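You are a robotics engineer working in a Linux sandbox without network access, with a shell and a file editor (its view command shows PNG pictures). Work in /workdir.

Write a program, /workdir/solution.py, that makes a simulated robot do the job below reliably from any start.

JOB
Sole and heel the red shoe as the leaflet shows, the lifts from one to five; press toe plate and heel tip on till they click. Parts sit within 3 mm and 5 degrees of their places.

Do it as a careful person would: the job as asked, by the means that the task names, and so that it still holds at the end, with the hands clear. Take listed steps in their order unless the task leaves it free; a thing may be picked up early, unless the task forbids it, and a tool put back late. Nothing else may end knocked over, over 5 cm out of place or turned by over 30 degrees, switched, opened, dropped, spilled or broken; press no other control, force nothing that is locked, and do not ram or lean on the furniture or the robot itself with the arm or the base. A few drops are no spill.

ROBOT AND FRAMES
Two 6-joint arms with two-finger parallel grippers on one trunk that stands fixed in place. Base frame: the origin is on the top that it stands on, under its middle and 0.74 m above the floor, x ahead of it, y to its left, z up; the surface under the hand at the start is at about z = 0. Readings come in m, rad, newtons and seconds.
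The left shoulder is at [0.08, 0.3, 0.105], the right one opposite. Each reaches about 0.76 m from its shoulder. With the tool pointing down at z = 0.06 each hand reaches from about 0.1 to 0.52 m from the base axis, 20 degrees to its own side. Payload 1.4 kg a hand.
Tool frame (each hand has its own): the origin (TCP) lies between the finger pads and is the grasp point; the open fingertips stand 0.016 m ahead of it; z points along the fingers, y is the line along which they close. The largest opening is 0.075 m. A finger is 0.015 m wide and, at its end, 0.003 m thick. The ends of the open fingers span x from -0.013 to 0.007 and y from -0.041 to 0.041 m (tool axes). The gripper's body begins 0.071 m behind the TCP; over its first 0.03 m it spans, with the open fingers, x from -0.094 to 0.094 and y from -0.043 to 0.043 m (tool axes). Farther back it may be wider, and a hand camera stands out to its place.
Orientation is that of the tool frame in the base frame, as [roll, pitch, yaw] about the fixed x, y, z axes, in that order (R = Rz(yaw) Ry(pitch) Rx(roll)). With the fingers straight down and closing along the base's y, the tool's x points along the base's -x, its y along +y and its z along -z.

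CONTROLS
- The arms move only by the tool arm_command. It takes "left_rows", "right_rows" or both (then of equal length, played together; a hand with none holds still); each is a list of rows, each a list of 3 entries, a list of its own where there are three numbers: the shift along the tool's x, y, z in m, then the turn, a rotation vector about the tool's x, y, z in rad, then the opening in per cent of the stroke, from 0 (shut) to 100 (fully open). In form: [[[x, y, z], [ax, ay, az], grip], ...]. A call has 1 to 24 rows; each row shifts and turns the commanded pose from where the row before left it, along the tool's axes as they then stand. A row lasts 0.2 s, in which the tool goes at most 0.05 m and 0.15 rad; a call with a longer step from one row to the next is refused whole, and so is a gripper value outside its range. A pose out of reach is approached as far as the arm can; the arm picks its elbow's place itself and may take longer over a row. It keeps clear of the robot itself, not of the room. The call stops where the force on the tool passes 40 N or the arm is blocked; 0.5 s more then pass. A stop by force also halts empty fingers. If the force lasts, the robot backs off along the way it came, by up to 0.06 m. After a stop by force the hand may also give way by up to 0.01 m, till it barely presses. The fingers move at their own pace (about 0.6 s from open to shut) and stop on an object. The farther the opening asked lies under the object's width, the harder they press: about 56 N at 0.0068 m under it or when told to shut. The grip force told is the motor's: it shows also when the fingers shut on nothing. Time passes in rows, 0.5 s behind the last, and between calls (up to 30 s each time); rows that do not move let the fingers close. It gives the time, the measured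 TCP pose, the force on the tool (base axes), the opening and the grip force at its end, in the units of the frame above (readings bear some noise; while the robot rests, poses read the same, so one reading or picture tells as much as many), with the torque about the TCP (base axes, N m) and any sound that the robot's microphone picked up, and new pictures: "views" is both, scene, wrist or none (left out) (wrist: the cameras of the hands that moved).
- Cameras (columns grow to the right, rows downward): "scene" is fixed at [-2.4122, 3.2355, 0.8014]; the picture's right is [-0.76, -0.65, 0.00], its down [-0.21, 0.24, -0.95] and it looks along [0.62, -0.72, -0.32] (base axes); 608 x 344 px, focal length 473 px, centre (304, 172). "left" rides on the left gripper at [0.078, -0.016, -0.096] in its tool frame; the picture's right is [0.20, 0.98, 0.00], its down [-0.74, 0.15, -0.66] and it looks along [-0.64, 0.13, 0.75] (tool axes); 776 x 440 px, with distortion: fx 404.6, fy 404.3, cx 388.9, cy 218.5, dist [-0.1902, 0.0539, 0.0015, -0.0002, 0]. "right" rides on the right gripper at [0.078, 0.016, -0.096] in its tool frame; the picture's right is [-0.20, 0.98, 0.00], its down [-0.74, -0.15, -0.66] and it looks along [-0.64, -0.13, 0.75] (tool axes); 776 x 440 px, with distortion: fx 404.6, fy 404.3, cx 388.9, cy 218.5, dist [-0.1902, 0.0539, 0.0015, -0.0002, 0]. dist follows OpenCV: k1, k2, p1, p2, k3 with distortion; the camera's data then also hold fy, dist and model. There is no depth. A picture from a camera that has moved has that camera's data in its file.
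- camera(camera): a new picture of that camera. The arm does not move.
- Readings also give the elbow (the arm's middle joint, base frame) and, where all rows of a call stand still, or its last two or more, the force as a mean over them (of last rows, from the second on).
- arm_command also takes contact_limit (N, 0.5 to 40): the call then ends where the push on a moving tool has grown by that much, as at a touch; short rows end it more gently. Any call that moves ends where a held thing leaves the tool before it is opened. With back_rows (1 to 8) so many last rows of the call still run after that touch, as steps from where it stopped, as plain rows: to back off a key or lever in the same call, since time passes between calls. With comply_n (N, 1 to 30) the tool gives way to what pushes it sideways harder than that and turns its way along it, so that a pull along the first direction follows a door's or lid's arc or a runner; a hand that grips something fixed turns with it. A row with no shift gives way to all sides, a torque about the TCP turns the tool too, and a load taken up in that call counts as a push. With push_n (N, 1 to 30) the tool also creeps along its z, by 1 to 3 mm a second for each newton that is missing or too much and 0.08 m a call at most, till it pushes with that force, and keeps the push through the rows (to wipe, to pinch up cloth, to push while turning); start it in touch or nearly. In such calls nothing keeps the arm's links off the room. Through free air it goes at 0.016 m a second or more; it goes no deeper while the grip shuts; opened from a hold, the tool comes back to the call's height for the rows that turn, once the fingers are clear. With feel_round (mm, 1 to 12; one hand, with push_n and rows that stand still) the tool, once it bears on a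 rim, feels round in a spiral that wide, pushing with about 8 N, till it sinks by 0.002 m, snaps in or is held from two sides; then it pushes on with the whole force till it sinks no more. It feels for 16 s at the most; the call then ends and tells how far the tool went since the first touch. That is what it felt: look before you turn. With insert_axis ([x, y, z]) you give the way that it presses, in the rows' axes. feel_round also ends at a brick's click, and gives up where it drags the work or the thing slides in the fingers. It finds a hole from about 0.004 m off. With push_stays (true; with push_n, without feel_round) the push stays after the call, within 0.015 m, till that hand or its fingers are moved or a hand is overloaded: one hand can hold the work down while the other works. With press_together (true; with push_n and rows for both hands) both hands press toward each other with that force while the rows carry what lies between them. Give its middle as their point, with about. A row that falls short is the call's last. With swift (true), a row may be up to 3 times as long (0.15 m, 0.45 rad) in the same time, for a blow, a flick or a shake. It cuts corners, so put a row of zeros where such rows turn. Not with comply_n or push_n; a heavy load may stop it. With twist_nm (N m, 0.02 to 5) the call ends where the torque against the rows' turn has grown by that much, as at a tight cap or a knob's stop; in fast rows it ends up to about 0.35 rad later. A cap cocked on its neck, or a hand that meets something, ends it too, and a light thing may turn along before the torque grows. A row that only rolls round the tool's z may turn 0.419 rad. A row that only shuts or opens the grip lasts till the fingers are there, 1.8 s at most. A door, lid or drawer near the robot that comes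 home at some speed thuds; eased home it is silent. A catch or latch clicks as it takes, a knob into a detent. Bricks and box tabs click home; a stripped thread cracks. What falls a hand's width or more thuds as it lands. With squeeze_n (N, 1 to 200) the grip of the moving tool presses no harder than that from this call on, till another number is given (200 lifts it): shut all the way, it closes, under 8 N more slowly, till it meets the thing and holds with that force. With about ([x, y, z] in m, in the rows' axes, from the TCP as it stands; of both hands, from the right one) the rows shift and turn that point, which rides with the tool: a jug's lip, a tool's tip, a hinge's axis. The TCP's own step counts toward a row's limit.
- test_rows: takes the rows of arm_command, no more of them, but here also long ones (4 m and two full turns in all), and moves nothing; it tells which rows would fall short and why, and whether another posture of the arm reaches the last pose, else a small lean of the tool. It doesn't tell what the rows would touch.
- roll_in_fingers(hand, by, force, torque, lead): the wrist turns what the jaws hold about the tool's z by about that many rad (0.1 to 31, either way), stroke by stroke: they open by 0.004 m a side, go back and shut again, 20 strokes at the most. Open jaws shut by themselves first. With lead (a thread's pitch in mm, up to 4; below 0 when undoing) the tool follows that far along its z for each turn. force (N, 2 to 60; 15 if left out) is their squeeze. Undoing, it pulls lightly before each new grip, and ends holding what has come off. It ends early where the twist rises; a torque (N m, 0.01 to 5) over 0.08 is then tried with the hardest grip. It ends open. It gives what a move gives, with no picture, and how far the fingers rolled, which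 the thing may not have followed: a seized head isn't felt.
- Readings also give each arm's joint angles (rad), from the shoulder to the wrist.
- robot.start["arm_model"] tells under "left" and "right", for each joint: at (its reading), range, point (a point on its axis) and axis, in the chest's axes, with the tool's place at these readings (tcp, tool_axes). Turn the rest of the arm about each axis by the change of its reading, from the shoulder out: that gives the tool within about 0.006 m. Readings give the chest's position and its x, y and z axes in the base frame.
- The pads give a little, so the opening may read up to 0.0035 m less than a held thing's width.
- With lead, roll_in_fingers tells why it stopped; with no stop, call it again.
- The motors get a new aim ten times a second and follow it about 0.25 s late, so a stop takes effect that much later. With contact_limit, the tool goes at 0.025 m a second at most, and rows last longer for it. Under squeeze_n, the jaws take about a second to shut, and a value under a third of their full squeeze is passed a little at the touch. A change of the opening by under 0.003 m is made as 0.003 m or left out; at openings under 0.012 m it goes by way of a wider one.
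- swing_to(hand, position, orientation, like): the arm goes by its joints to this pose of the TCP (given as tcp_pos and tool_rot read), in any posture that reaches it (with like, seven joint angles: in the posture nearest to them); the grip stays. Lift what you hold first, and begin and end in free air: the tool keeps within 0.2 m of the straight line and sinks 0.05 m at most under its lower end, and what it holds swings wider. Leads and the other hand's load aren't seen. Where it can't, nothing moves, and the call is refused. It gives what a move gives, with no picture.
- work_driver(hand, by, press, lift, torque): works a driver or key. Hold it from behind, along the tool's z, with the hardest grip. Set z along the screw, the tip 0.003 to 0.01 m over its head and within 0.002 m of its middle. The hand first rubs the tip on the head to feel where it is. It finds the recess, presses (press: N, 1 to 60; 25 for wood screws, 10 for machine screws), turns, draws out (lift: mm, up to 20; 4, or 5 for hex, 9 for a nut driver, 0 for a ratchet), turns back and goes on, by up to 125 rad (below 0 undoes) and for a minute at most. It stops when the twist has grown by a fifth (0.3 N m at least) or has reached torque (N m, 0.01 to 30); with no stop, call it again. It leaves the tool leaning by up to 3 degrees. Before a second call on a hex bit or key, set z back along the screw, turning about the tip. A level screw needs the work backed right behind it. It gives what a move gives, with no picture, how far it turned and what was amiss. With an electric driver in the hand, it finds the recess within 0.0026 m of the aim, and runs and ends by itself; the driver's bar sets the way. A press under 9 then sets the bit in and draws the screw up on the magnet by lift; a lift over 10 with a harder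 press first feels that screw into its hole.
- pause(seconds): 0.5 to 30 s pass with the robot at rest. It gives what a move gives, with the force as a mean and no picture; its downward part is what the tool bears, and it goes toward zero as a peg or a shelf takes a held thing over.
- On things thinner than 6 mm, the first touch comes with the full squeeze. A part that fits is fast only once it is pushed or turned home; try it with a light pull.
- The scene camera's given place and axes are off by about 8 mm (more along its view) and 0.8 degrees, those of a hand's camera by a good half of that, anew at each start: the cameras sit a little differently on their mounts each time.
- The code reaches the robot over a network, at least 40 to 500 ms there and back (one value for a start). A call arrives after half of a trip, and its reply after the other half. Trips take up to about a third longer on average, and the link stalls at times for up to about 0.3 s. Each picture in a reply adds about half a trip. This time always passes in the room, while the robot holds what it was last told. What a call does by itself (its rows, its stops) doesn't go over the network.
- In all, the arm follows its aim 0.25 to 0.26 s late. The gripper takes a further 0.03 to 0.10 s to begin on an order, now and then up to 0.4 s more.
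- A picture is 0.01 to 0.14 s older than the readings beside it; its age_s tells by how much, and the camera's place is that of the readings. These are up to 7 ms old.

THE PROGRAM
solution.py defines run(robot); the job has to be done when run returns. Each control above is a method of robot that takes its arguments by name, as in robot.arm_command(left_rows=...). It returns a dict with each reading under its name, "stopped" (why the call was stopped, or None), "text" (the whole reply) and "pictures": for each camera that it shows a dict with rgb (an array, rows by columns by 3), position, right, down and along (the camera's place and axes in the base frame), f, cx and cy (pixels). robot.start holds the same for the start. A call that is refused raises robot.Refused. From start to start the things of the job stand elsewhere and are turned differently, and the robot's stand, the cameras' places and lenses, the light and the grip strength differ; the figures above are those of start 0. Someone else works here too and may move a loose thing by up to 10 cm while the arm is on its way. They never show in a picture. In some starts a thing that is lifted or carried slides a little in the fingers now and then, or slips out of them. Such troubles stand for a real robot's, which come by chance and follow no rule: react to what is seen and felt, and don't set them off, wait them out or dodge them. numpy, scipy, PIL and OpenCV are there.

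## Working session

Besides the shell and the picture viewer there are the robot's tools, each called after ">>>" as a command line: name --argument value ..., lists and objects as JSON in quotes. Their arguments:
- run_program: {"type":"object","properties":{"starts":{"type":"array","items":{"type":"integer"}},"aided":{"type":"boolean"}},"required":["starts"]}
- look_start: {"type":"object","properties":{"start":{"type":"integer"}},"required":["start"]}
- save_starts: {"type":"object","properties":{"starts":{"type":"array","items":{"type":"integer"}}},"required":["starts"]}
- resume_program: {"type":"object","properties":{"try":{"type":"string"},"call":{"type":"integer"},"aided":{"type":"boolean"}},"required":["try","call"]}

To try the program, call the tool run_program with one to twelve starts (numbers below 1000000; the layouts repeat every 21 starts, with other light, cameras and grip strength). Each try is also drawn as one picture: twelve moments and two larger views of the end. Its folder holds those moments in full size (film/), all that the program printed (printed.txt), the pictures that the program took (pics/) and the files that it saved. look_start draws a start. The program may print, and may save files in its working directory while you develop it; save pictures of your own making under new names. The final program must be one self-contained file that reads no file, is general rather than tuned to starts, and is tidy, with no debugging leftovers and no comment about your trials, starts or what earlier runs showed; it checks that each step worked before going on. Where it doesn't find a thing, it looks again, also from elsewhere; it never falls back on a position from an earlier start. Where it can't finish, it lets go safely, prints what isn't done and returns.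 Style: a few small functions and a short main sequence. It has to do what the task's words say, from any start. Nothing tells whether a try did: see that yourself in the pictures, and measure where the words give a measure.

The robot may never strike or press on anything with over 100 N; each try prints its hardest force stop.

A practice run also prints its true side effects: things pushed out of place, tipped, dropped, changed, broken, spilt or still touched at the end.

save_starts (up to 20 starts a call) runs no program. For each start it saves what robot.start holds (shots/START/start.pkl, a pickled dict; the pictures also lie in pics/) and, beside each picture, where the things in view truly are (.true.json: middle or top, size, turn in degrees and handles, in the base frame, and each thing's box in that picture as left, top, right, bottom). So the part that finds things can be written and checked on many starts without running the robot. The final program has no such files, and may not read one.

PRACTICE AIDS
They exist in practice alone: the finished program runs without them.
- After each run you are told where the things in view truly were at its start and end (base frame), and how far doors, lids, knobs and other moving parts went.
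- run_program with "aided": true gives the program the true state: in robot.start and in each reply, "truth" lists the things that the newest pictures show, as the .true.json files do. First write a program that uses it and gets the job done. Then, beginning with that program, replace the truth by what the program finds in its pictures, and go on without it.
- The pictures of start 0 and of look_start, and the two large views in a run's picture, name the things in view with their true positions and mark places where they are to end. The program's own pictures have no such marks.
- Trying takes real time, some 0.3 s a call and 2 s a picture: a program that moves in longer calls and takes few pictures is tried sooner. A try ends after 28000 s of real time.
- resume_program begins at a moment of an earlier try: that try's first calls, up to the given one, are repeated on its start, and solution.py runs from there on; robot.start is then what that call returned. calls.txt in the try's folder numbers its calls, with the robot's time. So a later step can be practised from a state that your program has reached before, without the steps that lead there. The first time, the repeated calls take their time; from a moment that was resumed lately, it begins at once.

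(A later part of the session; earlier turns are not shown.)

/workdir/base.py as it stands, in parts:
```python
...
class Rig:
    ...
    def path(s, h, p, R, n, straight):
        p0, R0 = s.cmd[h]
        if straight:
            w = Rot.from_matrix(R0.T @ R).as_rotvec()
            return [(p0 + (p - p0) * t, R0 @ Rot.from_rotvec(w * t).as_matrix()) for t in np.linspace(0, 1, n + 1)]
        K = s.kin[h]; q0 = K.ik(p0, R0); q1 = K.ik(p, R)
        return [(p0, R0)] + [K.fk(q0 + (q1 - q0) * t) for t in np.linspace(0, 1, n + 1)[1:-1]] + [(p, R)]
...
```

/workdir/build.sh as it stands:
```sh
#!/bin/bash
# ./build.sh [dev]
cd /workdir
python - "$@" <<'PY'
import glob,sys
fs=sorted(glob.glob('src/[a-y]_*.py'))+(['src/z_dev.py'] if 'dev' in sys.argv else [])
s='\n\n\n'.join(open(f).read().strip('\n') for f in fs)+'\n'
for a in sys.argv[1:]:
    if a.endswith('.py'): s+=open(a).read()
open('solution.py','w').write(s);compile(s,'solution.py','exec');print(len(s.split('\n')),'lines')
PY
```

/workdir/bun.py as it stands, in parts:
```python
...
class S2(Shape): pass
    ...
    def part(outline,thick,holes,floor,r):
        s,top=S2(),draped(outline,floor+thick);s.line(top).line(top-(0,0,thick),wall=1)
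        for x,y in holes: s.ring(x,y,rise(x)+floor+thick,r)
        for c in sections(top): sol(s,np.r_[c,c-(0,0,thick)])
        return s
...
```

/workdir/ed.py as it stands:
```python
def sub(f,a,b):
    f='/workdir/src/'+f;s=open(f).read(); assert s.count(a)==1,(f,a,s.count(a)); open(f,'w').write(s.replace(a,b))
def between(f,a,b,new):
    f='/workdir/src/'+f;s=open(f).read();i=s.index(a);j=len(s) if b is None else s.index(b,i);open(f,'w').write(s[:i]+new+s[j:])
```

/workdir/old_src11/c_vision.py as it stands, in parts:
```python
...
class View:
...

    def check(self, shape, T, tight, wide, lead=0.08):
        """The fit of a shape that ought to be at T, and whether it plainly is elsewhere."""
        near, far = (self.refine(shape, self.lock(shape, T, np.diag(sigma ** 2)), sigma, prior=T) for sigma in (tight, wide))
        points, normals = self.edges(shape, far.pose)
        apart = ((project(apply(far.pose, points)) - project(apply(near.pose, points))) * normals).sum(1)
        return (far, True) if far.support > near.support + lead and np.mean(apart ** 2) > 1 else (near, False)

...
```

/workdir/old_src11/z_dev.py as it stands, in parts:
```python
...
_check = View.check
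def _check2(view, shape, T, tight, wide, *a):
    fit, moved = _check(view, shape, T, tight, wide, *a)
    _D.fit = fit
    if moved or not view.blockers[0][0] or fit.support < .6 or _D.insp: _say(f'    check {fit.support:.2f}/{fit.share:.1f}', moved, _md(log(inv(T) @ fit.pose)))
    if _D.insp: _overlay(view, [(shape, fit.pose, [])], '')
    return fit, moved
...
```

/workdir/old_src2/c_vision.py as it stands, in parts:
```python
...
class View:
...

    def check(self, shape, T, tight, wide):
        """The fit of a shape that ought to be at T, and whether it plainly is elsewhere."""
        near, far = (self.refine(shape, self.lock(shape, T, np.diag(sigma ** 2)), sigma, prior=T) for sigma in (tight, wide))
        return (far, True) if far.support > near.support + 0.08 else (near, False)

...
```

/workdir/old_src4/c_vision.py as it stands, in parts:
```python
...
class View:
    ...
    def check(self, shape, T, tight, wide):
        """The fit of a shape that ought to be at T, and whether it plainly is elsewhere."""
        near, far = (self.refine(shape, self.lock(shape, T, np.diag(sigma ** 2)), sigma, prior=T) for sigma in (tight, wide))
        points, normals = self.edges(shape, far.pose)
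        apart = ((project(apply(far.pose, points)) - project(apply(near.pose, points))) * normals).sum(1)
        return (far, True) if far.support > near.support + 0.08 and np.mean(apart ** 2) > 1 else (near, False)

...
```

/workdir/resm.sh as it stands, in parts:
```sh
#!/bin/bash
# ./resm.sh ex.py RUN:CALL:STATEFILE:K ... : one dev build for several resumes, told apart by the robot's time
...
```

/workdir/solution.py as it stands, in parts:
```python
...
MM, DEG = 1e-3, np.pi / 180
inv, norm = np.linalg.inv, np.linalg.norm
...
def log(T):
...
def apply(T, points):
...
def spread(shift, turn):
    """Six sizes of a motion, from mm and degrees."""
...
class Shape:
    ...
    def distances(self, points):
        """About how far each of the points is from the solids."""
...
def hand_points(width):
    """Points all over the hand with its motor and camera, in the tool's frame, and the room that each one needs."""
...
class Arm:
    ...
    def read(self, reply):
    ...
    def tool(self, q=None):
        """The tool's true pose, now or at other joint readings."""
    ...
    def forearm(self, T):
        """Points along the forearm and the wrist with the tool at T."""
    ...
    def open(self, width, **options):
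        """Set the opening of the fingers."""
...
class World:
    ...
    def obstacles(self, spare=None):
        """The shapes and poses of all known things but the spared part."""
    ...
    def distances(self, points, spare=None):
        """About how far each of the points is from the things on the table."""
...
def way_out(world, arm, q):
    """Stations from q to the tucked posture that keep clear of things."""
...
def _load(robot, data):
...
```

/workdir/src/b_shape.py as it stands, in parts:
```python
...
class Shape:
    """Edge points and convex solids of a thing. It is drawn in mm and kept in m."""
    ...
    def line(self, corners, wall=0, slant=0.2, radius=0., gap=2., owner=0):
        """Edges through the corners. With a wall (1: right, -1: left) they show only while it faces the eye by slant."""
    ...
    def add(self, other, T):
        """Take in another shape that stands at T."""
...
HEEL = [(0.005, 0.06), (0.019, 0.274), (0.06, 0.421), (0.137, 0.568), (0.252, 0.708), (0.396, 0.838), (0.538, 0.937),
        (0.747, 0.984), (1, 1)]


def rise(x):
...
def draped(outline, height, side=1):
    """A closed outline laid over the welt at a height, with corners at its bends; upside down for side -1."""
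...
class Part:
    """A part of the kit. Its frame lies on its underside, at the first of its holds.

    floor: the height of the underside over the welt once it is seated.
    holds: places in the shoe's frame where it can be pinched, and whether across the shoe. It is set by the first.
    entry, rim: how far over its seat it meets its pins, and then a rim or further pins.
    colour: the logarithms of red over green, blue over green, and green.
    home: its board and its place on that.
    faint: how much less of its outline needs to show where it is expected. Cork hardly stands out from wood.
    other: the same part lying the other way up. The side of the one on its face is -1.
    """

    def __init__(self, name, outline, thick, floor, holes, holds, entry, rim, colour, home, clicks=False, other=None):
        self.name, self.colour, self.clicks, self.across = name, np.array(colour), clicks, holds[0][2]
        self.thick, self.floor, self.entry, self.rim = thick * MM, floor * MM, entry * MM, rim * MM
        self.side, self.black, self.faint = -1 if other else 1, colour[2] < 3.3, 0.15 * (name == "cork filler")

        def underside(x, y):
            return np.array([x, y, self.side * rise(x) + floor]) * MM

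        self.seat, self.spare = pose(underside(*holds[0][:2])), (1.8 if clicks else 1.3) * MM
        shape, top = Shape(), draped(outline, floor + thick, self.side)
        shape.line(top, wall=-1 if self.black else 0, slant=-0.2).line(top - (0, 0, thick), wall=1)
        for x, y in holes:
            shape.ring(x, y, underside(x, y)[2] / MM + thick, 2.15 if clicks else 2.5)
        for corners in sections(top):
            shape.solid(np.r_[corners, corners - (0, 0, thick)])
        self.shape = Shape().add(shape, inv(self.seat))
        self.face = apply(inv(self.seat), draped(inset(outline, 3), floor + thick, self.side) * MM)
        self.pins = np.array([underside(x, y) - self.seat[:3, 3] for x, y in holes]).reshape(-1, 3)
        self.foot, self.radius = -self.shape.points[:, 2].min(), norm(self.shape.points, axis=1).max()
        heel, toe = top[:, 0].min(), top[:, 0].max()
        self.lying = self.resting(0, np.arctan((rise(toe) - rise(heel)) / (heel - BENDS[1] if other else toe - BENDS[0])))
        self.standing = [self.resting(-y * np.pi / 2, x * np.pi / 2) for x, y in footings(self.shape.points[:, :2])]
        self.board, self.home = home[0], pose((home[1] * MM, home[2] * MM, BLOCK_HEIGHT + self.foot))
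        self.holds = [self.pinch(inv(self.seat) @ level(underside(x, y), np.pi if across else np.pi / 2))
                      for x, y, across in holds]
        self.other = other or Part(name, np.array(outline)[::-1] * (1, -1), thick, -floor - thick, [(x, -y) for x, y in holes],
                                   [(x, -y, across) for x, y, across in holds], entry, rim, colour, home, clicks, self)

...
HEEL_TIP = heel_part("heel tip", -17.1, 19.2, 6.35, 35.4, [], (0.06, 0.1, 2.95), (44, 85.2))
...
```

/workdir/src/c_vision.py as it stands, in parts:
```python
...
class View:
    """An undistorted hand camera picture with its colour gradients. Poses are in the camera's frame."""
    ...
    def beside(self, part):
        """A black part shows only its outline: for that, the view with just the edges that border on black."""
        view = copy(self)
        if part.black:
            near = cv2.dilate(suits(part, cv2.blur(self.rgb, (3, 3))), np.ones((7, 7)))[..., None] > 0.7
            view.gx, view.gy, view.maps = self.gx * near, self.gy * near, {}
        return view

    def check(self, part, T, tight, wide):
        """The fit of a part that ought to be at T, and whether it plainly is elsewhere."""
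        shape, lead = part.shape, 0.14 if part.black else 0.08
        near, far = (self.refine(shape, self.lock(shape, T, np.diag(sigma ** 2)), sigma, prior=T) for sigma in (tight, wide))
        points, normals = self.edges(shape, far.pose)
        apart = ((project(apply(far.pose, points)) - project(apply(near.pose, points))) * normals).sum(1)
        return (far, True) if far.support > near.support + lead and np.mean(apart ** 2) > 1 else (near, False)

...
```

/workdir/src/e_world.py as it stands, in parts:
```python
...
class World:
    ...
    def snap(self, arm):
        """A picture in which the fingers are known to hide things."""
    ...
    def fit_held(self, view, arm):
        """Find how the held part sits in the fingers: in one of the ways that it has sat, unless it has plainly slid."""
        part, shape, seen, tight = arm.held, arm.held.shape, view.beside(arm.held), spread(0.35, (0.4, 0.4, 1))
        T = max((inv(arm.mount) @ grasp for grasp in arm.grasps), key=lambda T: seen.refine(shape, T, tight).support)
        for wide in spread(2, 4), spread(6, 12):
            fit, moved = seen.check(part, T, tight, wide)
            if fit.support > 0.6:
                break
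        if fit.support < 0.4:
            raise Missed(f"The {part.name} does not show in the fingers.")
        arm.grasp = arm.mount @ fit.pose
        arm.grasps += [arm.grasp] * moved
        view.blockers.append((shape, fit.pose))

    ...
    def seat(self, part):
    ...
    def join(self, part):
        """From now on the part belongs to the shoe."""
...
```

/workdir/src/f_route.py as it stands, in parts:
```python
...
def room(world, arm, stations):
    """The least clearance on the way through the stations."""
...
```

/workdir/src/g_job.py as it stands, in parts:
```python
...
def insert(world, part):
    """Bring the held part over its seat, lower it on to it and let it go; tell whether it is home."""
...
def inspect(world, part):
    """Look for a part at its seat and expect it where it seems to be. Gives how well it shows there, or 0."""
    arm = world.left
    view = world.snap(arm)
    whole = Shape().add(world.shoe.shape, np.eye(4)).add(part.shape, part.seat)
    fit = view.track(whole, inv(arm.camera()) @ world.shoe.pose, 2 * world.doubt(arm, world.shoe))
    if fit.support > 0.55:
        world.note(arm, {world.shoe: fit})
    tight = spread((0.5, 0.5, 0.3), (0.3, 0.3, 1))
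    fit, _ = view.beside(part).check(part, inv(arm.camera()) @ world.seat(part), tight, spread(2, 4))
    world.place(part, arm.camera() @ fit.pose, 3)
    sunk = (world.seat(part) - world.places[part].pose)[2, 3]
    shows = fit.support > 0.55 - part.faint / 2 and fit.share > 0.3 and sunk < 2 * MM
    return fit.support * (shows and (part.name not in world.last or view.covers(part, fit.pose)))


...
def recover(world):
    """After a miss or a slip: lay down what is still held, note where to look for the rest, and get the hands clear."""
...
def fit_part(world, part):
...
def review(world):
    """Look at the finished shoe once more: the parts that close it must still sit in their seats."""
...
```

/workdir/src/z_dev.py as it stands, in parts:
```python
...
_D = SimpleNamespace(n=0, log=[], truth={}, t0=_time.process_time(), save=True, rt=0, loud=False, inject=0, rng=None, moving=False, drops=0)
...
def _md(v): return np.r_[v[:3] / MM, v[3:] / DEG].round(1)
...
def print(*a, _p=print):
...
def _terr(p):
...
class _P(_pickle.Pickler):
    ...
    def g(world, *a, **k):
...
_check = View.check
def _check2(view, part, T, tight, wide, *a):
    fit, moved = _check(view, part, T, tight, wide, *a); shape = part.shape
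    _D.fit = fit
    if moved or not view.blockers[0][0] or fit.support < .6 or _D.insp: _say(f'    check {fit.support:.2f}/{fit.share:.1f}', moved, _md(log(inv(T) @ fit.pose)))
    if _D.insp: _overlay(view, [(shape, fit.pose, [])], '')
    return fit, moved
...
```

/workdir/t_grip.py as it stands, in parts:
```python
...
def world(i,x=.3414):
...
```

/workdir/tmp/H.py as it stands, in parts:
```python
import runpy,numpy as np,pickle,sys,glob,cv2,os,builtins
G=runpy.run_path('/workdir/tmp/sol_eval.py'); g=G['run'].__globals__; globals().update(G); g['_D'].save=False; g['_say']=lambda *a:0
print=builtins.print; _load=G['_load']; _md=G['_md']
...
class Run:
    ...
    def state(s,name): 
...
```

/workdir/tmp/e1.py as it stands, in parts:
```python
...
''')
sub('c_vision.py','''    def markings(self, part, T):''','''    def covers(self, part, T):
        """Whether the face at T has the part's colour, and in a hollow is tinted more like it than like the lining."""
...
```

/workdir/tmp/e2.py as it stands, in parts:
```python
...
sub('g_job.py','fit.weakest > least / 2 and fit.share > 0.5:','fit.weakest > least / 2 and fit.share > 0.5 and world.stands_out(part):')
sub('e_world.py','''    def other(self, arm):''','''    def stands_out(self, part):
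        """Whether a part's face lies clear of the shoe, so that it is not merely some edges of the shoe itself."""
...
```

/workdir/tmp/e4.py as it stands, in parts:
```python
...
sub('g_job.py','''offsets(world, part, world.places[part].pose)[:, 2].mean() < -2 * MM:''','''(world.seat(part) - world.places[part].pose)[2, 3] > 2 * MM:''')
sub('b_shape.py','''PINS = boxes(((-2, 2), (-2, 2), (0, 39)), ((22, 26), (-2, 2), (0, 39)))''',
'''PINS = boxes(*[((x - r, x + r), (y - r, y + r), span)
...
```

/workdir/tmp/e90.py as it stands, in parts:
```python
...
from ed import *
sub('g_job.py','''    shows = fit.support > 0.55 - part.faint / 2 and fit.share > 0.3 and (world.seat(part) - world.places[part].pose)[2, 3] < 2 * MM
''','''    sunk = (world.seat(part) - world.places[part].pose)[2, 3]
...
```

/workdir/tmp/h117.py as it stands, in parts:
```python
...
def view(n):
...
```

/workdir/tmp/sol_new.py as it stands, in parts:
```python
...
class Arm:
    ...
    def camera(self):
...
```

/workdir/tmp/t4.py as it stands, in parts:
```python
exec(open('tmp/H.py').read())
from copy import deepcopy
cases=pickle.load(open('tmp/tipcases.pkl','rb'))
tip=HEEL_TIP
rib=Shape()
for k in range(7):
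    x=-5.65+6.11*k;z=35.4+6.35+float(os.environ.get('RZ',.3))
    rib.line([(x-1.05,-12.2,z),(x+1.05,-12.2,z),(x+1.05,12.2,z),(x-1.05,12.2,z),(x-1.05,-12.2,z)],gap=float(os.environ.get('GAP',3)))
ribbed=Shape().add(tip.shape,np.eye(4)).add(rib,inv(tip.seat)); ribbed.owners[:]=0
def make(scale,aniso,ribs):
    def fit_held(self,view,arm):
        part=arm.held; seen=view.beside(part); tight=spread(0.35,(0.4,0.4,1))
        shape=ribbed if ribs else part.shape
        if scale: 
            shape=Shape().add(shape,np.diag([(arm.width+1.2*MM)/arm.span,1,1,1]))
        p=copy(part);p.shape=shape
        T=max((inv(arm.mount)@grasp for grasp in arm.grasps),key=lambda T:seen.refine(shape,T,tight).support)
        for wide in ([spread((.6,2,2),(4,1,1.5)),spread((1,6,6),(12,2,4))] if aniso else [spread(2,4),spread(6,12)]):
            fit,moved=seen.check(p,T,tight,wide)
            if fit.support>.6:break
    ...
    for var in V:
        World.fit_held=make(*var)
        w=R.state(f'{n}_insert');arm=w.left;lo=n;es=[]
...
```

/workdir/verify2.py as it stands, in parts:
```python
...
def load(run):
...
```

```bash
cd /workdir && cat > tmp/e91.py <<'E'
import sys; sys.path.insert(0,'/workdir')
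from ed import *
sub('b_shape.py','''        (0.747, 0.984), (1, 1)]
''','''        (0.747, 0.984), (1, 1)]
RIBS = [[(x - 1.05, -12.2), (x + 1.05, -12.2), (x + 1.05, 12.2), (x - 1.05, 12.2)] for x in np.linspace(-5.65, 31, 7)]
''')
sub('b_shape.py','''        self.shape = Shape().add(shape, inv(self.seat))
''','''        self.shape = Shape().add(shape, inv(self.seat))
        for rib in RIBS * (self.black and not other):
            shape.line(draped(rib, floor + thick), gap=6)
        self.detailed = Shape().add(shape, inv(self.seat))
''')
sub('b_shape.py','''    other: the same part lying''','''    detailed: its shape with the ribs of a tread, which show only from nearby.
    other: the same part lying''')
sub('c_vision.py','''    def check(self, part, T, tight, wide):
        """The fit of a part that ought to be at T, and whether it plainly is elsewhere."""
        shape, lead = part.shape, 0.14 if part.black else 0.08
''','''    def check(self, shape, T, tight, wide):
        """The fit of a shape that ought to be at T, and whether it plainly is elsewhere."""
''')
sub('c_vision.py','near.support + lead and','near.support + 0.08 and')
sub('c_vision.py','"""A black part shows only its outline: for that, the view with just the edges that border on black."""','"""For a black part, the view with just the edges that border on black."""')
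sub('e_world.py','''        part, shape, seen, tight = arm.held, arm.held.shape, view.beside(arm.held), spread(0.35, (0.4, 0.4, 1))
''','''        part, seen, tight = arm.held, view.beside(arm.held), spread(0.35, (0.4, 0.4, 1))
        squash = np.diag([1, (arm.width + 1.2 * MM) / arm.span if part.black else 1, 1, 1])
        shape = Shape().add(part.detailed, inv(arm.grasp) @ squash @ arm.grasp)
''')
sub('e_world.py','seen.check(part, T, tight, wide)','seen.check(shape, T, tight, wide)')
sub('g_job.py','view.beside(part).check(part, inv','view.beside(part).check(part.detailed, inv')
sub('z_dev.py','''def _check2(view, part, T, tight, wide, *a):
    fit, moved = _check(view, part, T, tight, wide, *a); shape = part.shape''','''def _check2(view, shape, T, tight, wide, *a):
    fit, moved = _check(view, shape, T, tight, wide, *a)''')
E
python tmp/e91.py && ./build.sh dev && cp solution.py tmp/sol_eval.py && python - <<'E'
s=open('/workdir/tmp/t4.py').read()
s=s.replace("World.fit_held=make(*var)","World.fit_held=real")
s=s.replace("V=eval(","""_c=View.check
def cc(v,*a):
    f,m=_c(v,*a);g['_LAST']=(f.support,m);return f,m
View.check=cc
def real(w,v,arm): g['_held'](w,v,arm);arm.info=g['_LAST']
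V=eval(""")
open('/workdir/tmp/t6.py','w').write(s)
open('/workdir/tmp/t7.py','w').write('''
exec(open('tmp/H.py').read())
import re
cases=pickle.load(open('tmp/tipcases.pkl','rb'));tip=HEEL_TIP;det=tip.detailed
for run,n,looks in cases:
    R=Run(run);txt=open(f'runs/{run}/log.txt',errors='ignore').read()
    w=R.state(f'{n}_insert');arm=w.left;arm.held=None
    ends=[int(m) for m in re.findall(r'\\[(\\d+) \\d+s\\] let_go left',txt) if int(m)>n]
    if not ends: continue
    lo=n;out=[]
    for i in [i for i in R.files if i>ends[0]][:5]:
        v=R.snap(w,arm,i,lo);lo=i;w.snap=lambda a,v=v:v
        o=''
        for shape in tip.shape,det:
            tip.detailed=shape;s=g['_inspect'](w,tip);e=_md(log(inv(w.seat(tip))@w.places[tip].pose));w.places.pop(tip)
            o+=f" {s:.2f}/{np.abs(e[:3]).max():.1f}/{np.abs(e[3:]).max():.1f}"
        out.append(o)
    print(run[9:],' |'.join(out),flush=True)
''')
E
export OMP_NUM_THREADS=1 OPENBLAS_NUM_THREADS=1; (python tmp/t6.py "[1]" > tmp/o1.txt 2>&1 & python tmp/t7.py > tmp/o2.txt 2>&1; wait); cat tmp/o1.txt tmp/o2.txt
```

```text
1951 lines
058 107  2.2 y3.0 t1.9 s0.63 m0
065 138  1.2 y0.6 t0.6 s0.66 m0
065 139  1.2 y0.6 t0.4 s0.72 m0
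065 140  1.0 y0.3 t0.5 s0.73 m0
065 142  1.4 y0.7 t0.7 s0.79 m0
065 143  1.0 y0.5 t0.3 s0.72 m0
065 144  1.3 y1.0 t1.6 s0.78 m0
065 145  1.1 y0.6 t0.7 s0.77 m0
065 147  1.4 y0.8 t0.6 s0.62 m1
065 148  1.2 y0.9 t0.8 s0.69 m1
085 146  0.9 y0.9 t0.7 s0.69 m0
085 149  2.1 y0.3 t0.5 s0.66 m0
085 150  1.0 y0.8 t0.3 s0.79 m0
085 151  0.8 y0.8 t0.4 s0.80 m1
085 152  1.0 y1.0 t0.6 s0.73 m0
085 153  1.1 y0.7 t0.6 s0.77 m0
085 154  1.1 y0.5 t0.4 s0.71 m0
085 155  0.9 y0.8 t0.5 s0.78 m0
085 156  0.9 y0.9 t0.5 s0.68 m0
085 158  1.2 y0.2 t0.5 s0.67 m0
085 159  0.9 y0.9 t0.3 s0.72 m0
085 160  1.6 y1.1 t0.7 s0.72 m0
1 mean [ 0.31  0.59 -0.37 -0.32 -0.03  0.76] rms [0.51 0.76 0.62 0.59 0.44]
107  0.00/2.8/1.6 0.00/0.3/0.0
138  0.80/0.5/0.3 0.79/0.5/0.3 | 0.79/0.5/0.1 0.67/0.5/0.1 | 0.80/0.5/0.2 0.67/0.6/0.2 | 0.80/0.6/0.1 0.67/0.6/0.1
139  0.93/0.2/0.1 0.86/0.3/0.1 | 0.81/0.7/0.3 0.66/0.7/0.4 | 0.85/0.7/0.2 0.70/0.8/0.4 | 0.83/0.7/0.3 0.69/0.8/0.4 | 0.86/0.2/0.2 0.80/0.3/0.2
140  0.88/0.2/0.1 0.84/0.3/0.1 | 0.77/0.6/0.4 0.69/0.8/0.3 | 0.77/0.6/0.5 0.67/0.8/0.4 | 0.78/0.6/0.5 0.68/0.8/0.5
142  0.92/0.3/0.1 0.85/0.5/0.1 | 0.70/0.8/0.3 0.63/0.8/0.7 | 0.69/0.8/0.4 0.61/0.8/0.6 | 0.00/0.8/0.3 0.00/0.8/0.6 | 0.89/0.2/0.1 0.82/0.3/0.1
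143  0.86/0.1/0.2 0.84/0.2/0.1 | 0.80/0.3/0.5 0.67/0.7/0.6 | 0.79/0.3/0.5 0.65/0.7/0.6 | 0.80/0.3/0.6 0.65/0.7/0.4
144  0.88/0.3/0.1 0.83/0.4/0.1 | 0.73/0.4/0.1 0.64/0.4/0.1 | 0.74/0.4/0.2 0.66/0.4/0.1 | 0.74/0.4/0.2 0.66/0.4/0.1
145  0.82/0.2/0.3 0.82/0.3/0.3 | 0.86/0.2/0.2 0.80/0.2/0.2 | 0.87/0.2/0.1 0.81/0.2/0.2 | 0.85/0.2/0.2 0.81/0.2/0.2
147  0.82/0.1/0.3 0.77/0.2/0.3 | 0.84/0.1/0.2 0.59/0.3/0.1 | 0.89/1.0/2.1 0.57/0.3/0.1 | 0.65/0.7/0.8 0.61/1.2/1.8
146  0.82/0.3/0.1 0.81/0.2/0.1 | 0.88/0.4/0.1 0.69/0.6/0.2 | 0.89/0.4/0.1 0.69/0.6/0.1 | 0.87/0.5/0.2 0.68/0.6/0.2
149  0.79/0.5/0.1 0.78/0.3/0.1 | 0.73/0.4/0.4 0.57/0.8/0.2 | 0.71/0.1/0.3 0.56/0.7/0.1 | 0.72/0.4/0.2 0.60/0.8/0.1
150  0.92/0.2/0.2 0.88/0.2/0.2 | 0.88/0.1/0.1 0.84/0.2/0.1 | 0.88/0.1/0.1 0.85/0.2/0.1 | 0.89/0.2/0.1 0.86/0.2/0.1
151  0.76/0.3/0.3 0.70/0.2/1.0 | 0.83/1.0/4.1 0.56/0.4/0.3 | 0.84/0.9/4.2 0.00/0.5/0.3 | 0.85/1.1/4.0 0.00/0.4/0.3 | 0.56/0.3/0.3 0.00/0.4/0.4
152  0.88/0.1/0.2 0.85/0.2/0.1 | 0.80/0.5/0.6 0.73/0.7/0.3 | 0.80/0.6/0.5 0.73/0.6/0.3 | 0.79/0.5/0.7 0.71/0.6/0.5
153  0.90/0.1/0.0 0.86/0.2/0.0 | 0.86/0.7/2.3 0.65/0.6/0.4 | 0.88/0.7/2.3 0.72/1.2/1.6 | 0.87/0.7/2.3 0.67/0.6/0.1
154  0.85/0.1/0.1 0.83/0.1/0.1 | 0.94/0.3/0.4 0.75/0.5/0.7 | 0.93/0.4/0.3 0.75/0.5/0.6 | 0.93/0.4/0.3 0.74/0.6/0.6
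155  0.89/0.2/0.2 0.86/0.3/0.2 | 0.88/0.6/0.4 0.78/0.6/0.5 | 0.87/0.5/0.3 0.77/0.5/0.5 | 0.88/0.5/0.3 0.77/0.5/0.4
156  0.88/0.1/0.1 0.84/0.2/0.1 | 0.83/0.5/0.2 0.66/0.4/0.2 | 0.82/0.5/0.1 0.68/0.5/0.1 | 0.84/0.5/0.2 0.68/0.4/0.1
158  0.87/0.2/0.1 0.82/0.2/0.2 | 0.79/0.5/0.3 0.64/0.6/0.4 | 0.79/0.5/0.3 0.63/0.7/0.4 | 0.79/0.4/0.2 0.62/0.6/0.4
159  0.91/0.2/0.2 0.85/0.2/0.2 | 0.86/0.6/0.1 0.73/0.6/0.1 | 0.86/0.6/0.1 0.72/0.6/0.1 | 0.86/0.6/0.1 0.73/0.6/0.1
160  0.87/0.4/0.1 0.84/0.5/0.1 | 0.85/0.6/0.2 0.70/0.6/0.2 | 0.86/0.6/0.2 0.69/0.6/0.2 | 0.85/0.6/0.2 0.69/0.6/0.2
```

```bash
cd /workdir && cat > tmp/e92.py <<'E'
import sys; sys.path.insert(0,'/workdir')
from ed import *
sub('c_vision.py','''    def check(self, shape, T, tight, wide):
        """The fit of a shape that ought to be at T, and whether it plainly is elsewhere."""
''','''    def check(self, shape, T, tight, wide, lead=0.08):
        """The fit of a shape that ought to be at T, and whether it plainly is elsewhere, its support leading there."""
''')
sub('c_vision.py','near.support + 0.08 and','near.support + lead and')
sub('g_job.py','''    tight = spread((0.5, 0.5, 0.3), (0.3, 0.3, 1))
    fit, _ = view.beside(part).check(part.detailed, inv(arm.camera()) @ world.seat(part), tight, spread(2, 4))
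''','''    seat, tight = inv(arm.camera()) @ world.seat(part), spread((0.5, 0.5, 0.3), (0.3, 0.3, 1))
    fit, _ = view.beside(part).check(part.shape, seat, tight, spread(2, 4), 0.14 if part.black else 0.08)
''')
E
python tmp/e92.py; cat src/f_route.py; ls runs/085_start159/tight* runs/085_start154/tight*
```

```text
# ---------------------------------------------------------------- ways through free air

def clearance(world, arm, T, width=None, spare=None):
    """About how much more room than they need the arm at T and what it holds have, leaving out the spared part."""
    points, need = hand_points(round(arm.width if width is None else width, 3))
    if arm.held and arm.held is not spare:
        load = apply(arm.grasp, arm.held.shape.points[::3])
        points, need = np.r_[points, load], np.r_[need, [1.5 * MM] * len(load)]
    forearm = arm.forearm(T)
    points, need = np.r_[apply(T, points), forearm], np.r_[need, np.linspace(0.04, 0.058, len(forearm))]
    return (np.minimum(points[:, 2], world.distances(points, spare)) - need).min()


def tucked(q):
    """The posture drawn in and raised, in which the arm swings over everything."""
    return np.r_[np.clip(q[0], -1, 1), -0.32, 1.714, 1.429, np.pi / 2, q[5]]


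def resting(arm):
    """The posture in which an arm waits; the left one turns aside, as the right one comes far over."""
    return tucked(arm.at) - (0.5 * (arm.hand == "left"), 0, 0, 0, 0, 0)


def room(world, arm, stations):
    """The least clearance on the way through the stations."""
    return min(clearance(world, arm, arm.tool(a + t ** 1.5 * (b - a)))
               for a, b in zip(stations, stations[1:]) for t in np.linspace(0, 1, 13)[1:])


def way_out(world, arm, q):
    """Stations from q to the tucked posture that keep clear of things."""
    T, ways = arm.tool(q), [[q, tucked(q)]]
    wanted = min(0.015, clearance(world, arm, T))
    for shift in [(0, 0, 0.03), (-0.04, 0, 0.02), (0, 0.04, 0.03), (0, 0.07, 0.06), (-0.07, 0, 0.02), (0, -0.05, 0.04)]:
        if room(world, arm, ways[-1]) >= wanted:
            return ways[-1]
        if arm.margin(pose(shift) @ T) > -0.3:
            aside = arm.nearest(pose(shift) @ T, 0.04)
            ways.append([q, aside, tucked(aside)])
    return max(ways, key=lambda way: room(world, arm, way))


def route(world, arm, q, least):
    """Stations to q. The arm draws in by the least share or more, then rears, till it crosses high and clear of things."""
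    if not least and norm(log(inv(arm.tool()) @ arm.tool(q)) / spread(120, 50)) < 1 and room(world, arm, [arm.q, q]) > 0.012:
        return [q]
    out, back = way_out(world, arm, arm.q), way_out(world, arm, q)
    for share, rear in [*product(np.linspace(least, 1, 6), [0]), (1, 0.12), (1, 0.24)]:
        ends = [way[-2] + share * (way[-1] - way[-2]) - (0, rear, 0, 0, 0, 0) for way in (out, back)]
        x, _, z = np.transpose([arm.tool(between)[:3, 3] for between in np.linspace(*ends, 7)])
        if x.max() < 0.38 and z.min() > 0.075 and room(world, arm, [ends[0], np.mean(ends, 0), ends[1]]) > 0.02:
            break
    return out[1:-1] + ends + back[-2::-1]


def travel(world, arm, T=None):
    """Go to a pose through free air, or with none to the resting posture."""
    q = resting(arm) if T is None else arm.nearest(T, 0.04)
    if not any(arm.swing(*route(world, arm, q, least)) for least in (0, 1)):
        raise Missed(f"The {arm.hand} arm did not get through.")


def gaze(world, arm, target, yaw, distance):
    """Bring a place into the camera's view, keeping short of the backdrop of leaflets; tell whether that can be done."""
    for farther, lean in product((0, 0.03, 0.06), np.arange(0, 36, 4) * DEG):
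        sight = apply(arm.mount, (distance + farther) * unit(np.array([0, -0.17, 1])))
        T = pose(target) @ pointing(yaw, lean) @ pose(-sight)
        free = T[2, 3] > 0.075 and BACKDROP.distances(apply(T, hand_points(0.075)[0])).min() > 0
        if free and arm.margin(T) > 0.08 and clearance(world, arm, T) > 0.012:
            try:
                travel(world, arm, T)
            except Missed:
                return False
            return True
    return False
runs/085_start154/tight_245.pkl
runs/085_start154/tight_254.pkl
runs/085_start154/tight_457.pkl
runs/085_start154/tight_466.pkl
runs/085_start154/tight_595.pkl
runs/085_start154/tight_604.pkl
runs/085_start159/tight_412.pkl
runs/085_start159/tight_479.pkl
runs/085_start159/tight_542.pkl
runs/085_start159/tight_681.pkl
runs/085_start159/tight_754.pkl
```

```bash
cd /workdir && ./build.sh dev >/dev/null && cp solution.py tmp/sol_eval.py && cat > tmp/t8.py <<'E'
exec(open('tmp/H.py').read())
for run,n in ('085_start159',412),('085_start159',754),('085_start154',245),('085_start154',254),('085_start152',339),('085_start155',322):
    R=Run(run);w=_load(None,open(f'runs/{run}/tight_{n}.pkl','rb').read());arm=w.right
    r=R.L[n+1][2]; q=np.array(r['right_joint angles'])[arm.moving]
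    out,back=way_out(w,arm,arm.q),way_out(w,arm,q)
    print(run,n,'stopped',r['stopped'],'q0',arm.q,'q1',q,len(out),len(back))
    for share,rear in [*product(np.linspace(0,1,6),[0]),(1,.06),(1,.12),(1,.18),(1,.24)]:
        ends=[way[-2]+share*(way[-1]-way[-2])-(0,rear,0,0,0,0) for way in (out,back)]
        x,_,z=np.transpose([arm.tool(b)[:3,3] for b in np.linspace(*ends,7)])
        best=(9,)
        for b in np.linspace(*ends,25):
            T=arm.tool(b);P,need=hand_points(round(arm.width,3));F=arm.forearm(T);P=np.r_[apply(T,P),F];need=np.r_[need,np.linspace(.04,.058,len(F))]
            for k,(sh,M) in enumerate(w.obstacles()):
                d=sh.distances(apply(inv(M),P))-need;j=d.argmin()
                if d[j]<best[0]:best=(d[j],k,'fore' if j>=len(P)-len(F) else 'hand',(P[j]*1e3).round(),need[j])
        print('  ',round(share,1),rear,round(x.max(),3),round(z.min(),3),round(best[0]*1e3,1),best[1:])
E
python tmp/t8.py
```

```text
085_start159 412 stopped None q0 [0.3  0.4  1.6  0.86 1.58 0.01] q1 [ 1.   -0.56  1.71  1.44  1.57  1.98] 2 3
   0.0 0 0.428 0.06 21.1 (3, 'hand', array([ 416., -155.,   42.]), np.float64(0.0015))
   0.2 0 0.399 0.102 51.7 (0, 'hand', array([ 80., -82., 413.]), np.float64(0.005))
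   0.4 0 0.365 0.14 52.5 (0, 'hand', array([ 79., -83., 377.]), np.float64(0.005))
   0.6 0 0.327 0.172 55.0 (0, 'hand', array([ 85., -80., 349.]), np.float64(0.005))
   0.8 0 0.285 0.198 58.0 (0, 'hand', array([ 88., -88., 369.]), np.float64(0.005))
   1.0 0 0.241 0.218 65.7 (0, 'hand', array([ 96., -92., 330.]), np.float64(0.005))
   1 0.06 0.234 0.228 59.0 (0, 'hand', array([ 88., -89., 356.]), np.float64(0.005))
   1 0.12 0.227 0.238 58.7 (0, 'hand', array([ 89., -86., 371.]), np.float64(0.005))
   1 0.18 0.218 0.248 57.4 (0, 'hand', array([ 87., -86., 336.]), np.float64(0.005))
   1 0.24 0.21 0.257 58.7 (0, 'hand', array([ 88., -89., 383.]), np.float64(0.005))
085_start159 754 stopped None q0 [ 0.29  0.79  0.98  1.09  1.57 -0.  ] q1 [ 0.86 -0.56  1.71  1.44  1.56  1.59] 2 2
   0.0 0 0.513 0.059 19.9 (3, 'hand', array([ 519., -186.,   41.]), np.float64(0.0015))
   0.2 0 0.469 0.115 33.1 (0, 'hand', array([ 62., -63., 363.]), np.float64(0.005))
   0.4 0 0.418 0.16 34.3 (0, 'hand', array([ 61., -64., 339.]), np.float64(0.005))
   0.6 0 0.362 0.192 33.8 (0, 'hand', array([ 62., -64., 355.]), np.float64(0.005))
   0.8 0 0.302 0.212 33.8 (0, 'hand', array([ 63., -64., 342.]), np.float64(0.005))
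   1.0 0 0.242 0.217 34.1 (0, 'hand', array([ 64., -63., 302.]), np.float64(0.005))
   1 0.06 0.235 0.228 33.5 (0, 'hand', array([ 64., -63., 316.]), np.float64(0.005))
   1 0.12 0.228 0.238 34.2 (0, 'hand', array([ 62., -64., 331.]), np.float64(0.005))
   1 0.18 0.22 0.248 33.7 (0, 'hand', array([ 64., -62., 349.]), np.float64(0.005))
   1 0.24 0.211 0.257 34.1 (0, 'hand', array([ 64., -61., 369.]), np.float64(0.005))
085_start154 245 stopped None q0 [ 0.84 -0.15  2.22  0.89  1.8   0.71] q1 [1.25 0.45 1.06 1.48 1.81 1.51] 2 3
   0.0 0 0.228 0.058 -4.0 (1, 'hand', array([259.,  20., 161.]), np.float64(0.0031386363636363634))
   0.2 0 0.216 0.09 16.8 (1, 'hand', array([248.,  -4., 179.]), np.float64(0.0031386363636363634))
   0.4 0 0.205 0.124 14.5 (0, 'hand', array([ 45.,  25., 328.]), np.float64(0.005))
   0.6 0 0.194 0.157 8.4 (0, 'hand', array([ 38., -14., 337.]), np.float64(0.005))
   0.8 0 0.182 0.19 6.5 (0, 'hand', array([ 37., -35., 345.]), np.float64(0.005))
   1.0 0 0.166 0.222 11.1 (0, 'hand', array([ 41., -39., 316.]), np.float64(0.005))
   1 0.06 0.161 0.234 9.7 (0, 'hand', array([ 39., -40., 332.]), np.float64(0.005))
   1 0.12 0.155 0.245 9.5 (0, 'hand', array([ 39., -37., 352.]), np.float64(0.005))
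   1 0.18 0.149 0.256 19.4 (0, 'hand', array([ 31., -49., 363.]), np.float64(0.005))
   1 0.24 0.142 0.266 32.8 (0, 'hand', array([ 22., -63., 374.]), np.float64(0.005))
085_start154 254 stopped None q0 [1.33 0.75 1.08 1.31 1.88 1.51] q1 [-0.01 -0.55  1.7   1.43  1.57  0.01] 3 2
   0.0 0 0.298 0.07 -10.4 (1, 'hand', array([262.,  75., 144.]), np.float64(0.0015))
   0.2 0 0.285 0.123 -1.3 (1, 'hand', array([247.,  77., 159.]), np.float64(0.0015))
   0.4 0 0.272 0.166 16.9 (1, 'hand', array([229.,  45., 182.]), np.float64(0.0015))
   0.6 0 0.262 0.199 12.1 (0, 'hand', array([ 42.,   6., 298.]), np.float64(0.005))
   0.8 0 0.256 0.222 5.7 (0, 'hand', array([ 36., -33., 337.]), np.float64(0.005))
   1.0 0 0.259 0.22 11.2 (0, 'hand', array([ 41., -39., 316.]), np.float64(0.005))
   1 0.06 0.251 0.231 9.9 (0, 'hand', array([ 39., -40., 333.]), np.float64(0.005))
   1 0.12 0.243 0.242 9.5 (0, 'hand', array([ 39., -37., 352.]), np.float64(0.005))
   1 0.18 0.234 0.252 19.5 (0, 'hand', array([ 31., -50., 364.]), np.float64(0.005))
   1 0.24 0.225 0.262 32.9 (0, 'hand', array([ 22., -63., 374.]), np.float64(0.005))
085_start152 339 stopped None q0 [ 0.75 -0.21  2.26  0.88  1.76  0.79] q1 [1.27 0.17 1.41 1.41 1.72 1.9 ] 2 3
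   0.0 0 0.224 0.058 18.1 (3, 'hand', array([ 218., -119.,   41.]), np.float64(0.0015))
   0.2 0 0.218 0.09 23.9 (0, 'hand', array([ 52.,  54., 315.]), np.float64(0.005))
   0.4 0 0.212 0.122 19.0 (0, 'hand', array([ 49.,  46., 329.]), np.float64(0.005))
   0.6 0 0.206 0.155 18.8 (0, 'hand', array([ 49.,  30., 346.]), np.float64(0.005))
   0.8 0 0.195 0.187 17.9 (0, 'hand', array([ 48., -34., 331.]), np.float64(0.005))
   1.0 0 0.182 0.218 14.0 (0, 'hand', array([ 44., -42., 340.]), np.float64(0.005))
   1 0.06 0.177 0.23 11.7 (0, 'hand', array([ 42., -40., 341.]), np.float64(0.005))
   1 0.12 0.171 0.24 16.0 (0, 'hand', array([ 46., -44., 337.]), np.float64(0.005))
   1 0.18 0.165 0.25 18.8 (0, 'hand', array([ 45., -49., 353.]), np.float64(0.005))
   1 0.24 0.158 0.26 22.9 (0, 'hand', array([ 51., -53., 373.]), np.float64(0.005))
085_start155 322 stopped None q0 [0.79 0.1  2.   0.88 1.71 0.64] q1 [1.18 0.   1.48 1.45 1.69 1.99] 2 2
   0.0 0 0.265 0.056 1.9 (1, 'hand', array([324.,  -4., 166.]), np.float64(0.005))
   0.2 0 0.257 0.093 9.4 (0, 'hand', array([ 39.,  21., 343.]), np.float64(0.005))
   0.4 0 0.245 0.13 12.4 (0, 'hand', array([ 42.,   6., 350.]), np.float64(0.005))
   0.6 0 0.229 0.165 14.3 (0, 'hand', array([ 44., -14., 351.]), np.float64(0.005))
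   0.8 0 0.21 0.197 12.3 (0, 'hand', array([ 42., -41., 334.]), np.float64(0.005))
   1.0 0 0.188 0.227 12.8 (0, 'hand', array([ 43., -41., 342.]), np.float64(0.005))
   1 0.06 0.183 0.239 10.9 (0, 'hand', array([ 41., -38., 353.]), np.float64(0.005))
   1 0.12 0.177 0.251 13.3 (0, 'hand', array([ 38., -43., 348.]), np.float64(0.005))
   1 0.18 0.171 0.262 16.4 (0, 'hand', array([ 43., -46., 368.]), np.float64(0.005))
   1 0.24 0.164 0.272 21.1 (0, 'hand', array([ 48., -51., 390.]), np.float64(0.005))
```

```bash
cd /workdir && cat > tmp/t9.py <<'E'
import pickle,glob,re,collections
C=collections.Counter();ex={}
for f in sorted(glob.glob('runs/085_start*/log.pkl')):
    L=pickle.load(open(f,'rb'))
    for i,(n,kw,r) in enumerate(L):
        if n!='arm_command':continue
        for l in r['text'].split('\n'):
            if 'hardest' in l or 'joints allow' in l or 'itself' in l:
                k=re.sub(r'[-\d.]+','#',l)[:150];C[k]+=1;ex.setdefault(k,[]).append((f[5:17],i,l[:170]))
for k,c in C.most_common(8): print(c,ex[k][0])
L=pickle.load(open('runs/085_start159/log.pkl','rb'))
for i in (413,414,755,756): print(i,L[i][0],[l[:140] for l in L[i][2]['text'].split('\n') if not l.startswith(('left_','chest','truth','right_t','right_w','right_g','right_fi','right_e'))])
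E
python tmp/t9.py
```

```text
3109 ('085_start146', 1, "left joints allow a turn about the tool's z of: [2.269, -2.269]")
1463 ('085_start146', 3, "right joints allow a turn about the tool's z of: [2.269, -2.269]")
413 arm_command ['time: 591.3', 'right_ft_force: [1.8, 0.5, 1.0]', 'right_joint angles: [1.004, -0.559, 0.0, 1.705, 1.438, 1.574, 1.977]', "right joints allow a turn about the tool's z of: [0.0, -4.538]"]
414 arm_command ['time: 595.0', 'right_ft_force: [0.4, -0.2, 0.3]', 'right_joint angles: [1.258, 0.604, 0.0, 1.243, 1.335, 1.838, 1.82]', "right joints allow a turn about the tool's z of: [0.175, -4.014]"]
755 arm_command ['time: 1044.2', 'right_ft_force: [1.6, -0.2, 0.7]', 'right_joint angles: [0.859, -0.559, 0.0, 1.707, 1.436, 1.562, 1.587]', "right joints allow a turn about the tool's z of: [0.349, -4.189]"]
756 arm_command ['time: 1048.2', 'right_ft_force: [-2.1, -5.8, -0.8]', 'right_joint angles: [1.255, 0.585, 0.0, 1.283, 1.293, 1.819, 1.806]', "right joints allow a turn about the tool's z of: [0.175, -4.014]"]
```

```bash
cd /workdir && cat > tmp/t8.py <<'E'
exec(open('tmp/H.py').read())
import time
for f in sorted(glob.glob('runs/085_start*/tight_*.pkl'))[::2]:
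    run=f.split('/')[1];n=int(f.split('_')[-1][:-4])
    R=Run(run);w=_load(None,open(f,'rb').read());k=n+1
    hand=next(key for key in R.L[k][1] if key.endswith('_rows'))[:-5];arm=getattr(w,hand)
    while len(R.L[k][1][hand+'_rows'])==24:k+=1
    q=np.array(R.L[k][2][hand+'_joint angles'])[arm.moving]
    out,back=way_out(w,arm,arm.q),way_out(w,arm,q);o=[]
    for share,rear in [*product(np.linspace(0,1,6),[0]),(1,.12),(1,.24)]:
        ends=[way[-2]+share*(way[-1]-way[-2])-(0,rear,0,0,0,0) for way in (out,back)]
        x,_,z=np.transpose([arm.tool(b)[:3,3] for b in np.linspace(*ends,7)])
        ok=x.max()<.38 and z.min()>.075
        o.append(f"{'' if ok else 'x'}{room(w,arm,[ends[0],np.mean(ends,0),ends[1]])*1e3:.0f}/{min(room(w,arm,[out[-2],ends[0]]),room(w,arm,[back[-2],ends[1]]))*1e3:.0f}")
    print(run[9:],n,hand,' '.join(o))
E
python tmp/t8.py
```

```text
149 359 right x-31/17 x-21/18 x3/16 10/10 9/9 11/9 18/5 43/3Traceback (most recent call last):
  File "/workdir/tmp/t8.py", line 7, in <module>
    while len(R.L[k][1][hand+'_rows'])==24:k+=1
              ~~~~~~~~~^^^^^^^^^^^^^^
KeyError: 'right_rows'
```

```bash
cd /workdir && sed -i "s/while len(R.L\[k\]\[1\]\[hand+'_rows'\])==24:k+=1/while len(R.L[k][1][hand+'_rows'])==24 and hand+'_rows' in R.L[k+1][1] and R.L[k+1][0]=='arm_command':k+=1/" tmp/t8.py && python tmp/t8.py
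```

```text
149 359 right x-31/17 x-21/18 x3/16 10/10 9/9 11/9 18/5 43/3
152 406 right 3/2 5/2 7/2 7/2 8/2 11/3 23/2 47/2
152 539 right x-22/12 -14/12 -9/12 -3/12 3/12 11/13 14/4 20/-3
152 677 right x-28/15 -10/15 18/16 32/17 20/18 13/13 18/8 21/2
154 254 right x-28/10 -6/5 12/6 15/6 8/6 13/5 11/2 34/-2
154 466 right x-28/9 -5/5 12/5 15/6 7/5 12/4 9/2 34/-2
154 604 right x-28/7 -5/2 13/2 15/3 9/2 13/3 11/2 37/-2
155 385 right x-31/14 x-21/16 4/15 17/16 19/16 14/15 14/5 22/-1
159 479 right x-23/17 1/18 17/19 13/13 17/12 13/14 14/4 23/-4
159 681 right x-31/16 -12/17 17/18 12/12 17/12 14/13 14/4 23/-3
160 402 right -5/22 1/17 4/17 7/17 11/11 18/13 19/8 26/5
```

```bash
cd /workdir && cat > ex23.py <<'E'

def _go(world):
    _D.loud=False;_D.save=True;_D.world=world;r=world.left.robot
    for a in world.arms: a.read(r.start);a.aim=a.reading
    try:
        ok=insert(world,HEEL_TIP)
    except Missed as e: ok=False;print(e);recover(world)
    world.join(HEEL_TIP) if ok else fit_part(world,HEEL_TIP)
    review(world);print('RESULT',ok,_terr(HEEL_TIP))
E
python - <<'E'
import pickle
for c in pickle.load(open('/workdir/tmp/tipcases.pkl','rb')):
    if c[0][9:] in ('147','148','151','149'): print(c[0],c[1])
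E
./resm.sh ex23.py 085_start151:647:647_insert:0 065_start147:722:722_insert:0 065_start148:641:641_insert:0
```

```text
065_start147 722
065_start148 641
085_start149 590
085_start151 647
1967 lines
```

>>> resume_program --try "085_start151" --call 647 --aided true

```text
start 151: the program ran to its end; ended at 791 s after 20 calls; force stops 0; side effects: none; picture: runs/086_start151/film.png
truly, at the start (base frame, m): cork filler middle [0.255, 0.349, 0.022], turned -99.0 degrees; leather sole middle [0.37, 0.385, 0.04], turned -99.0 degrees; heel lift middle [0.362, -0.167, 0.023], turned -91.0 degrees; heel lift middle [0.279, -0.073, 0.023], turned -91.0 degrees; heel lift middle [0.449, -0.078, 0.023], turned -91.0 degrees; heel lift middle [0.276, -0.166, 0.023], turned -91.0 degrees; heel lift middle [0.364, -0.077, 0.023], turned -91.0 degrees; rubber heel tip middle [0.446, -0.171, 0.023], turned -91.0 degrees; parts board middle [0.311, 0.394, 0.027], turned -99.0 degrees; parts board middle [0.362, -0.125, 0.01], turned -91.0 degrees; leaflet middle [0.621, 0.104, 0.133], turned -92.0 degrees
truly, at the end (base frame, m): leather sole middle [0.339, 0.115, 0.139], turned -90.0 degrees; heel lift middle [0.341, 0.2, 0.127], turned -90.0 degrees; heel lift middle [0.341, 0.199, 0.133], turned -90.0 degrees; heel lift middle [0.341, 0.198, 0.139], turned -90.0 degrees; heel lift middle [0.341, 0.198, 0.145], turned -90.0 degrees; heel lift middle [0.341, 0.197, 0.151], turned -90.0 degrees; toe plate middle [0.336, 0.014, 0.16], turned -90.0 degrees; rubber heel tip middle [0.341, 0.196, 0.158], turned -90.0 degrees; parts board middle [0.362, -0.125, 0.01], turned -91.0 degrees; parts board middle [0.311, 0.394, 0.027], turned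 -99.0 degrees; leaflet middle [0.621, 0.104, 0.133], turned -92.0 degrees
RESULT True [ 0.6 -0.4  0.7] yaw 0 tilt 0
cpu 6
```

>>> resume_program --try "065_start148" --call 641 --aided true

```text
start 148: the program ran to its end; ended at 953 s after 68 calls; force stops 0; side effects: none; picture: runs/087_start148/film.png
truly, at the start (base frame, m): leather sole middle [0.401, 0.406, 0.04], turned -76.0 degrees; heel lift middle [0.386, -0.195, 0.023], turned -113.0 degrees; heel lift middle [0.499, -0.145, 0.023], turned -113.0 degrees; heel lift middle [0.421, -0.112, 0.023], turned -113.0 degrees; rubber heel tip middle [0.463, -0.231, 0.023], turned -113.0 degrees; parts board middle [0.344, 0.392, 0.027], turned -76.0 degrees; parts board middle [0.402, -0.157, 0.01], turned -113.0 degrees; leaflet middle [0.61, 0.215, 0.133], turned -93.0 degrees
truly, at the end (base frame, m): leather sole middle [0.339, 0.115, 0.139], turned -90.0 degrees; heel lift middle [0.341, 0.2, 0.127], turned -90.0 degrees; heel lift middle [0.341, 0.199, 0.133], turned -90.0 degrees; heel lift middle [0.341, 0.198, 0.139], turned -90.0 degrees; heel lift middle [0.341, 0.198, 0.145], turned -90.0 degrees; heel lift middle [0.341, 0.197, 0.151], turned -90.0 degrees; toe plate middle [0.336, 0.014, 0.16], turned -90.0 degrees; rubber heel tip middle [0.341, 0.196, 0.158], turned -90.0 degrees; parts board middle [0.402, -0.157, 0.01], turned -113.0 degrees; parts board middle [0.344, 0.392, 0.027], turned -76.0 degrees; leaflet middle [0.61, 0.215, 0.133], turned -93.0 degrees
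The heel tip slipped from the fingers.
RESULT False [ 0.6 -0.4  0.7] yaw 0 tilt 0
cpu 62
```

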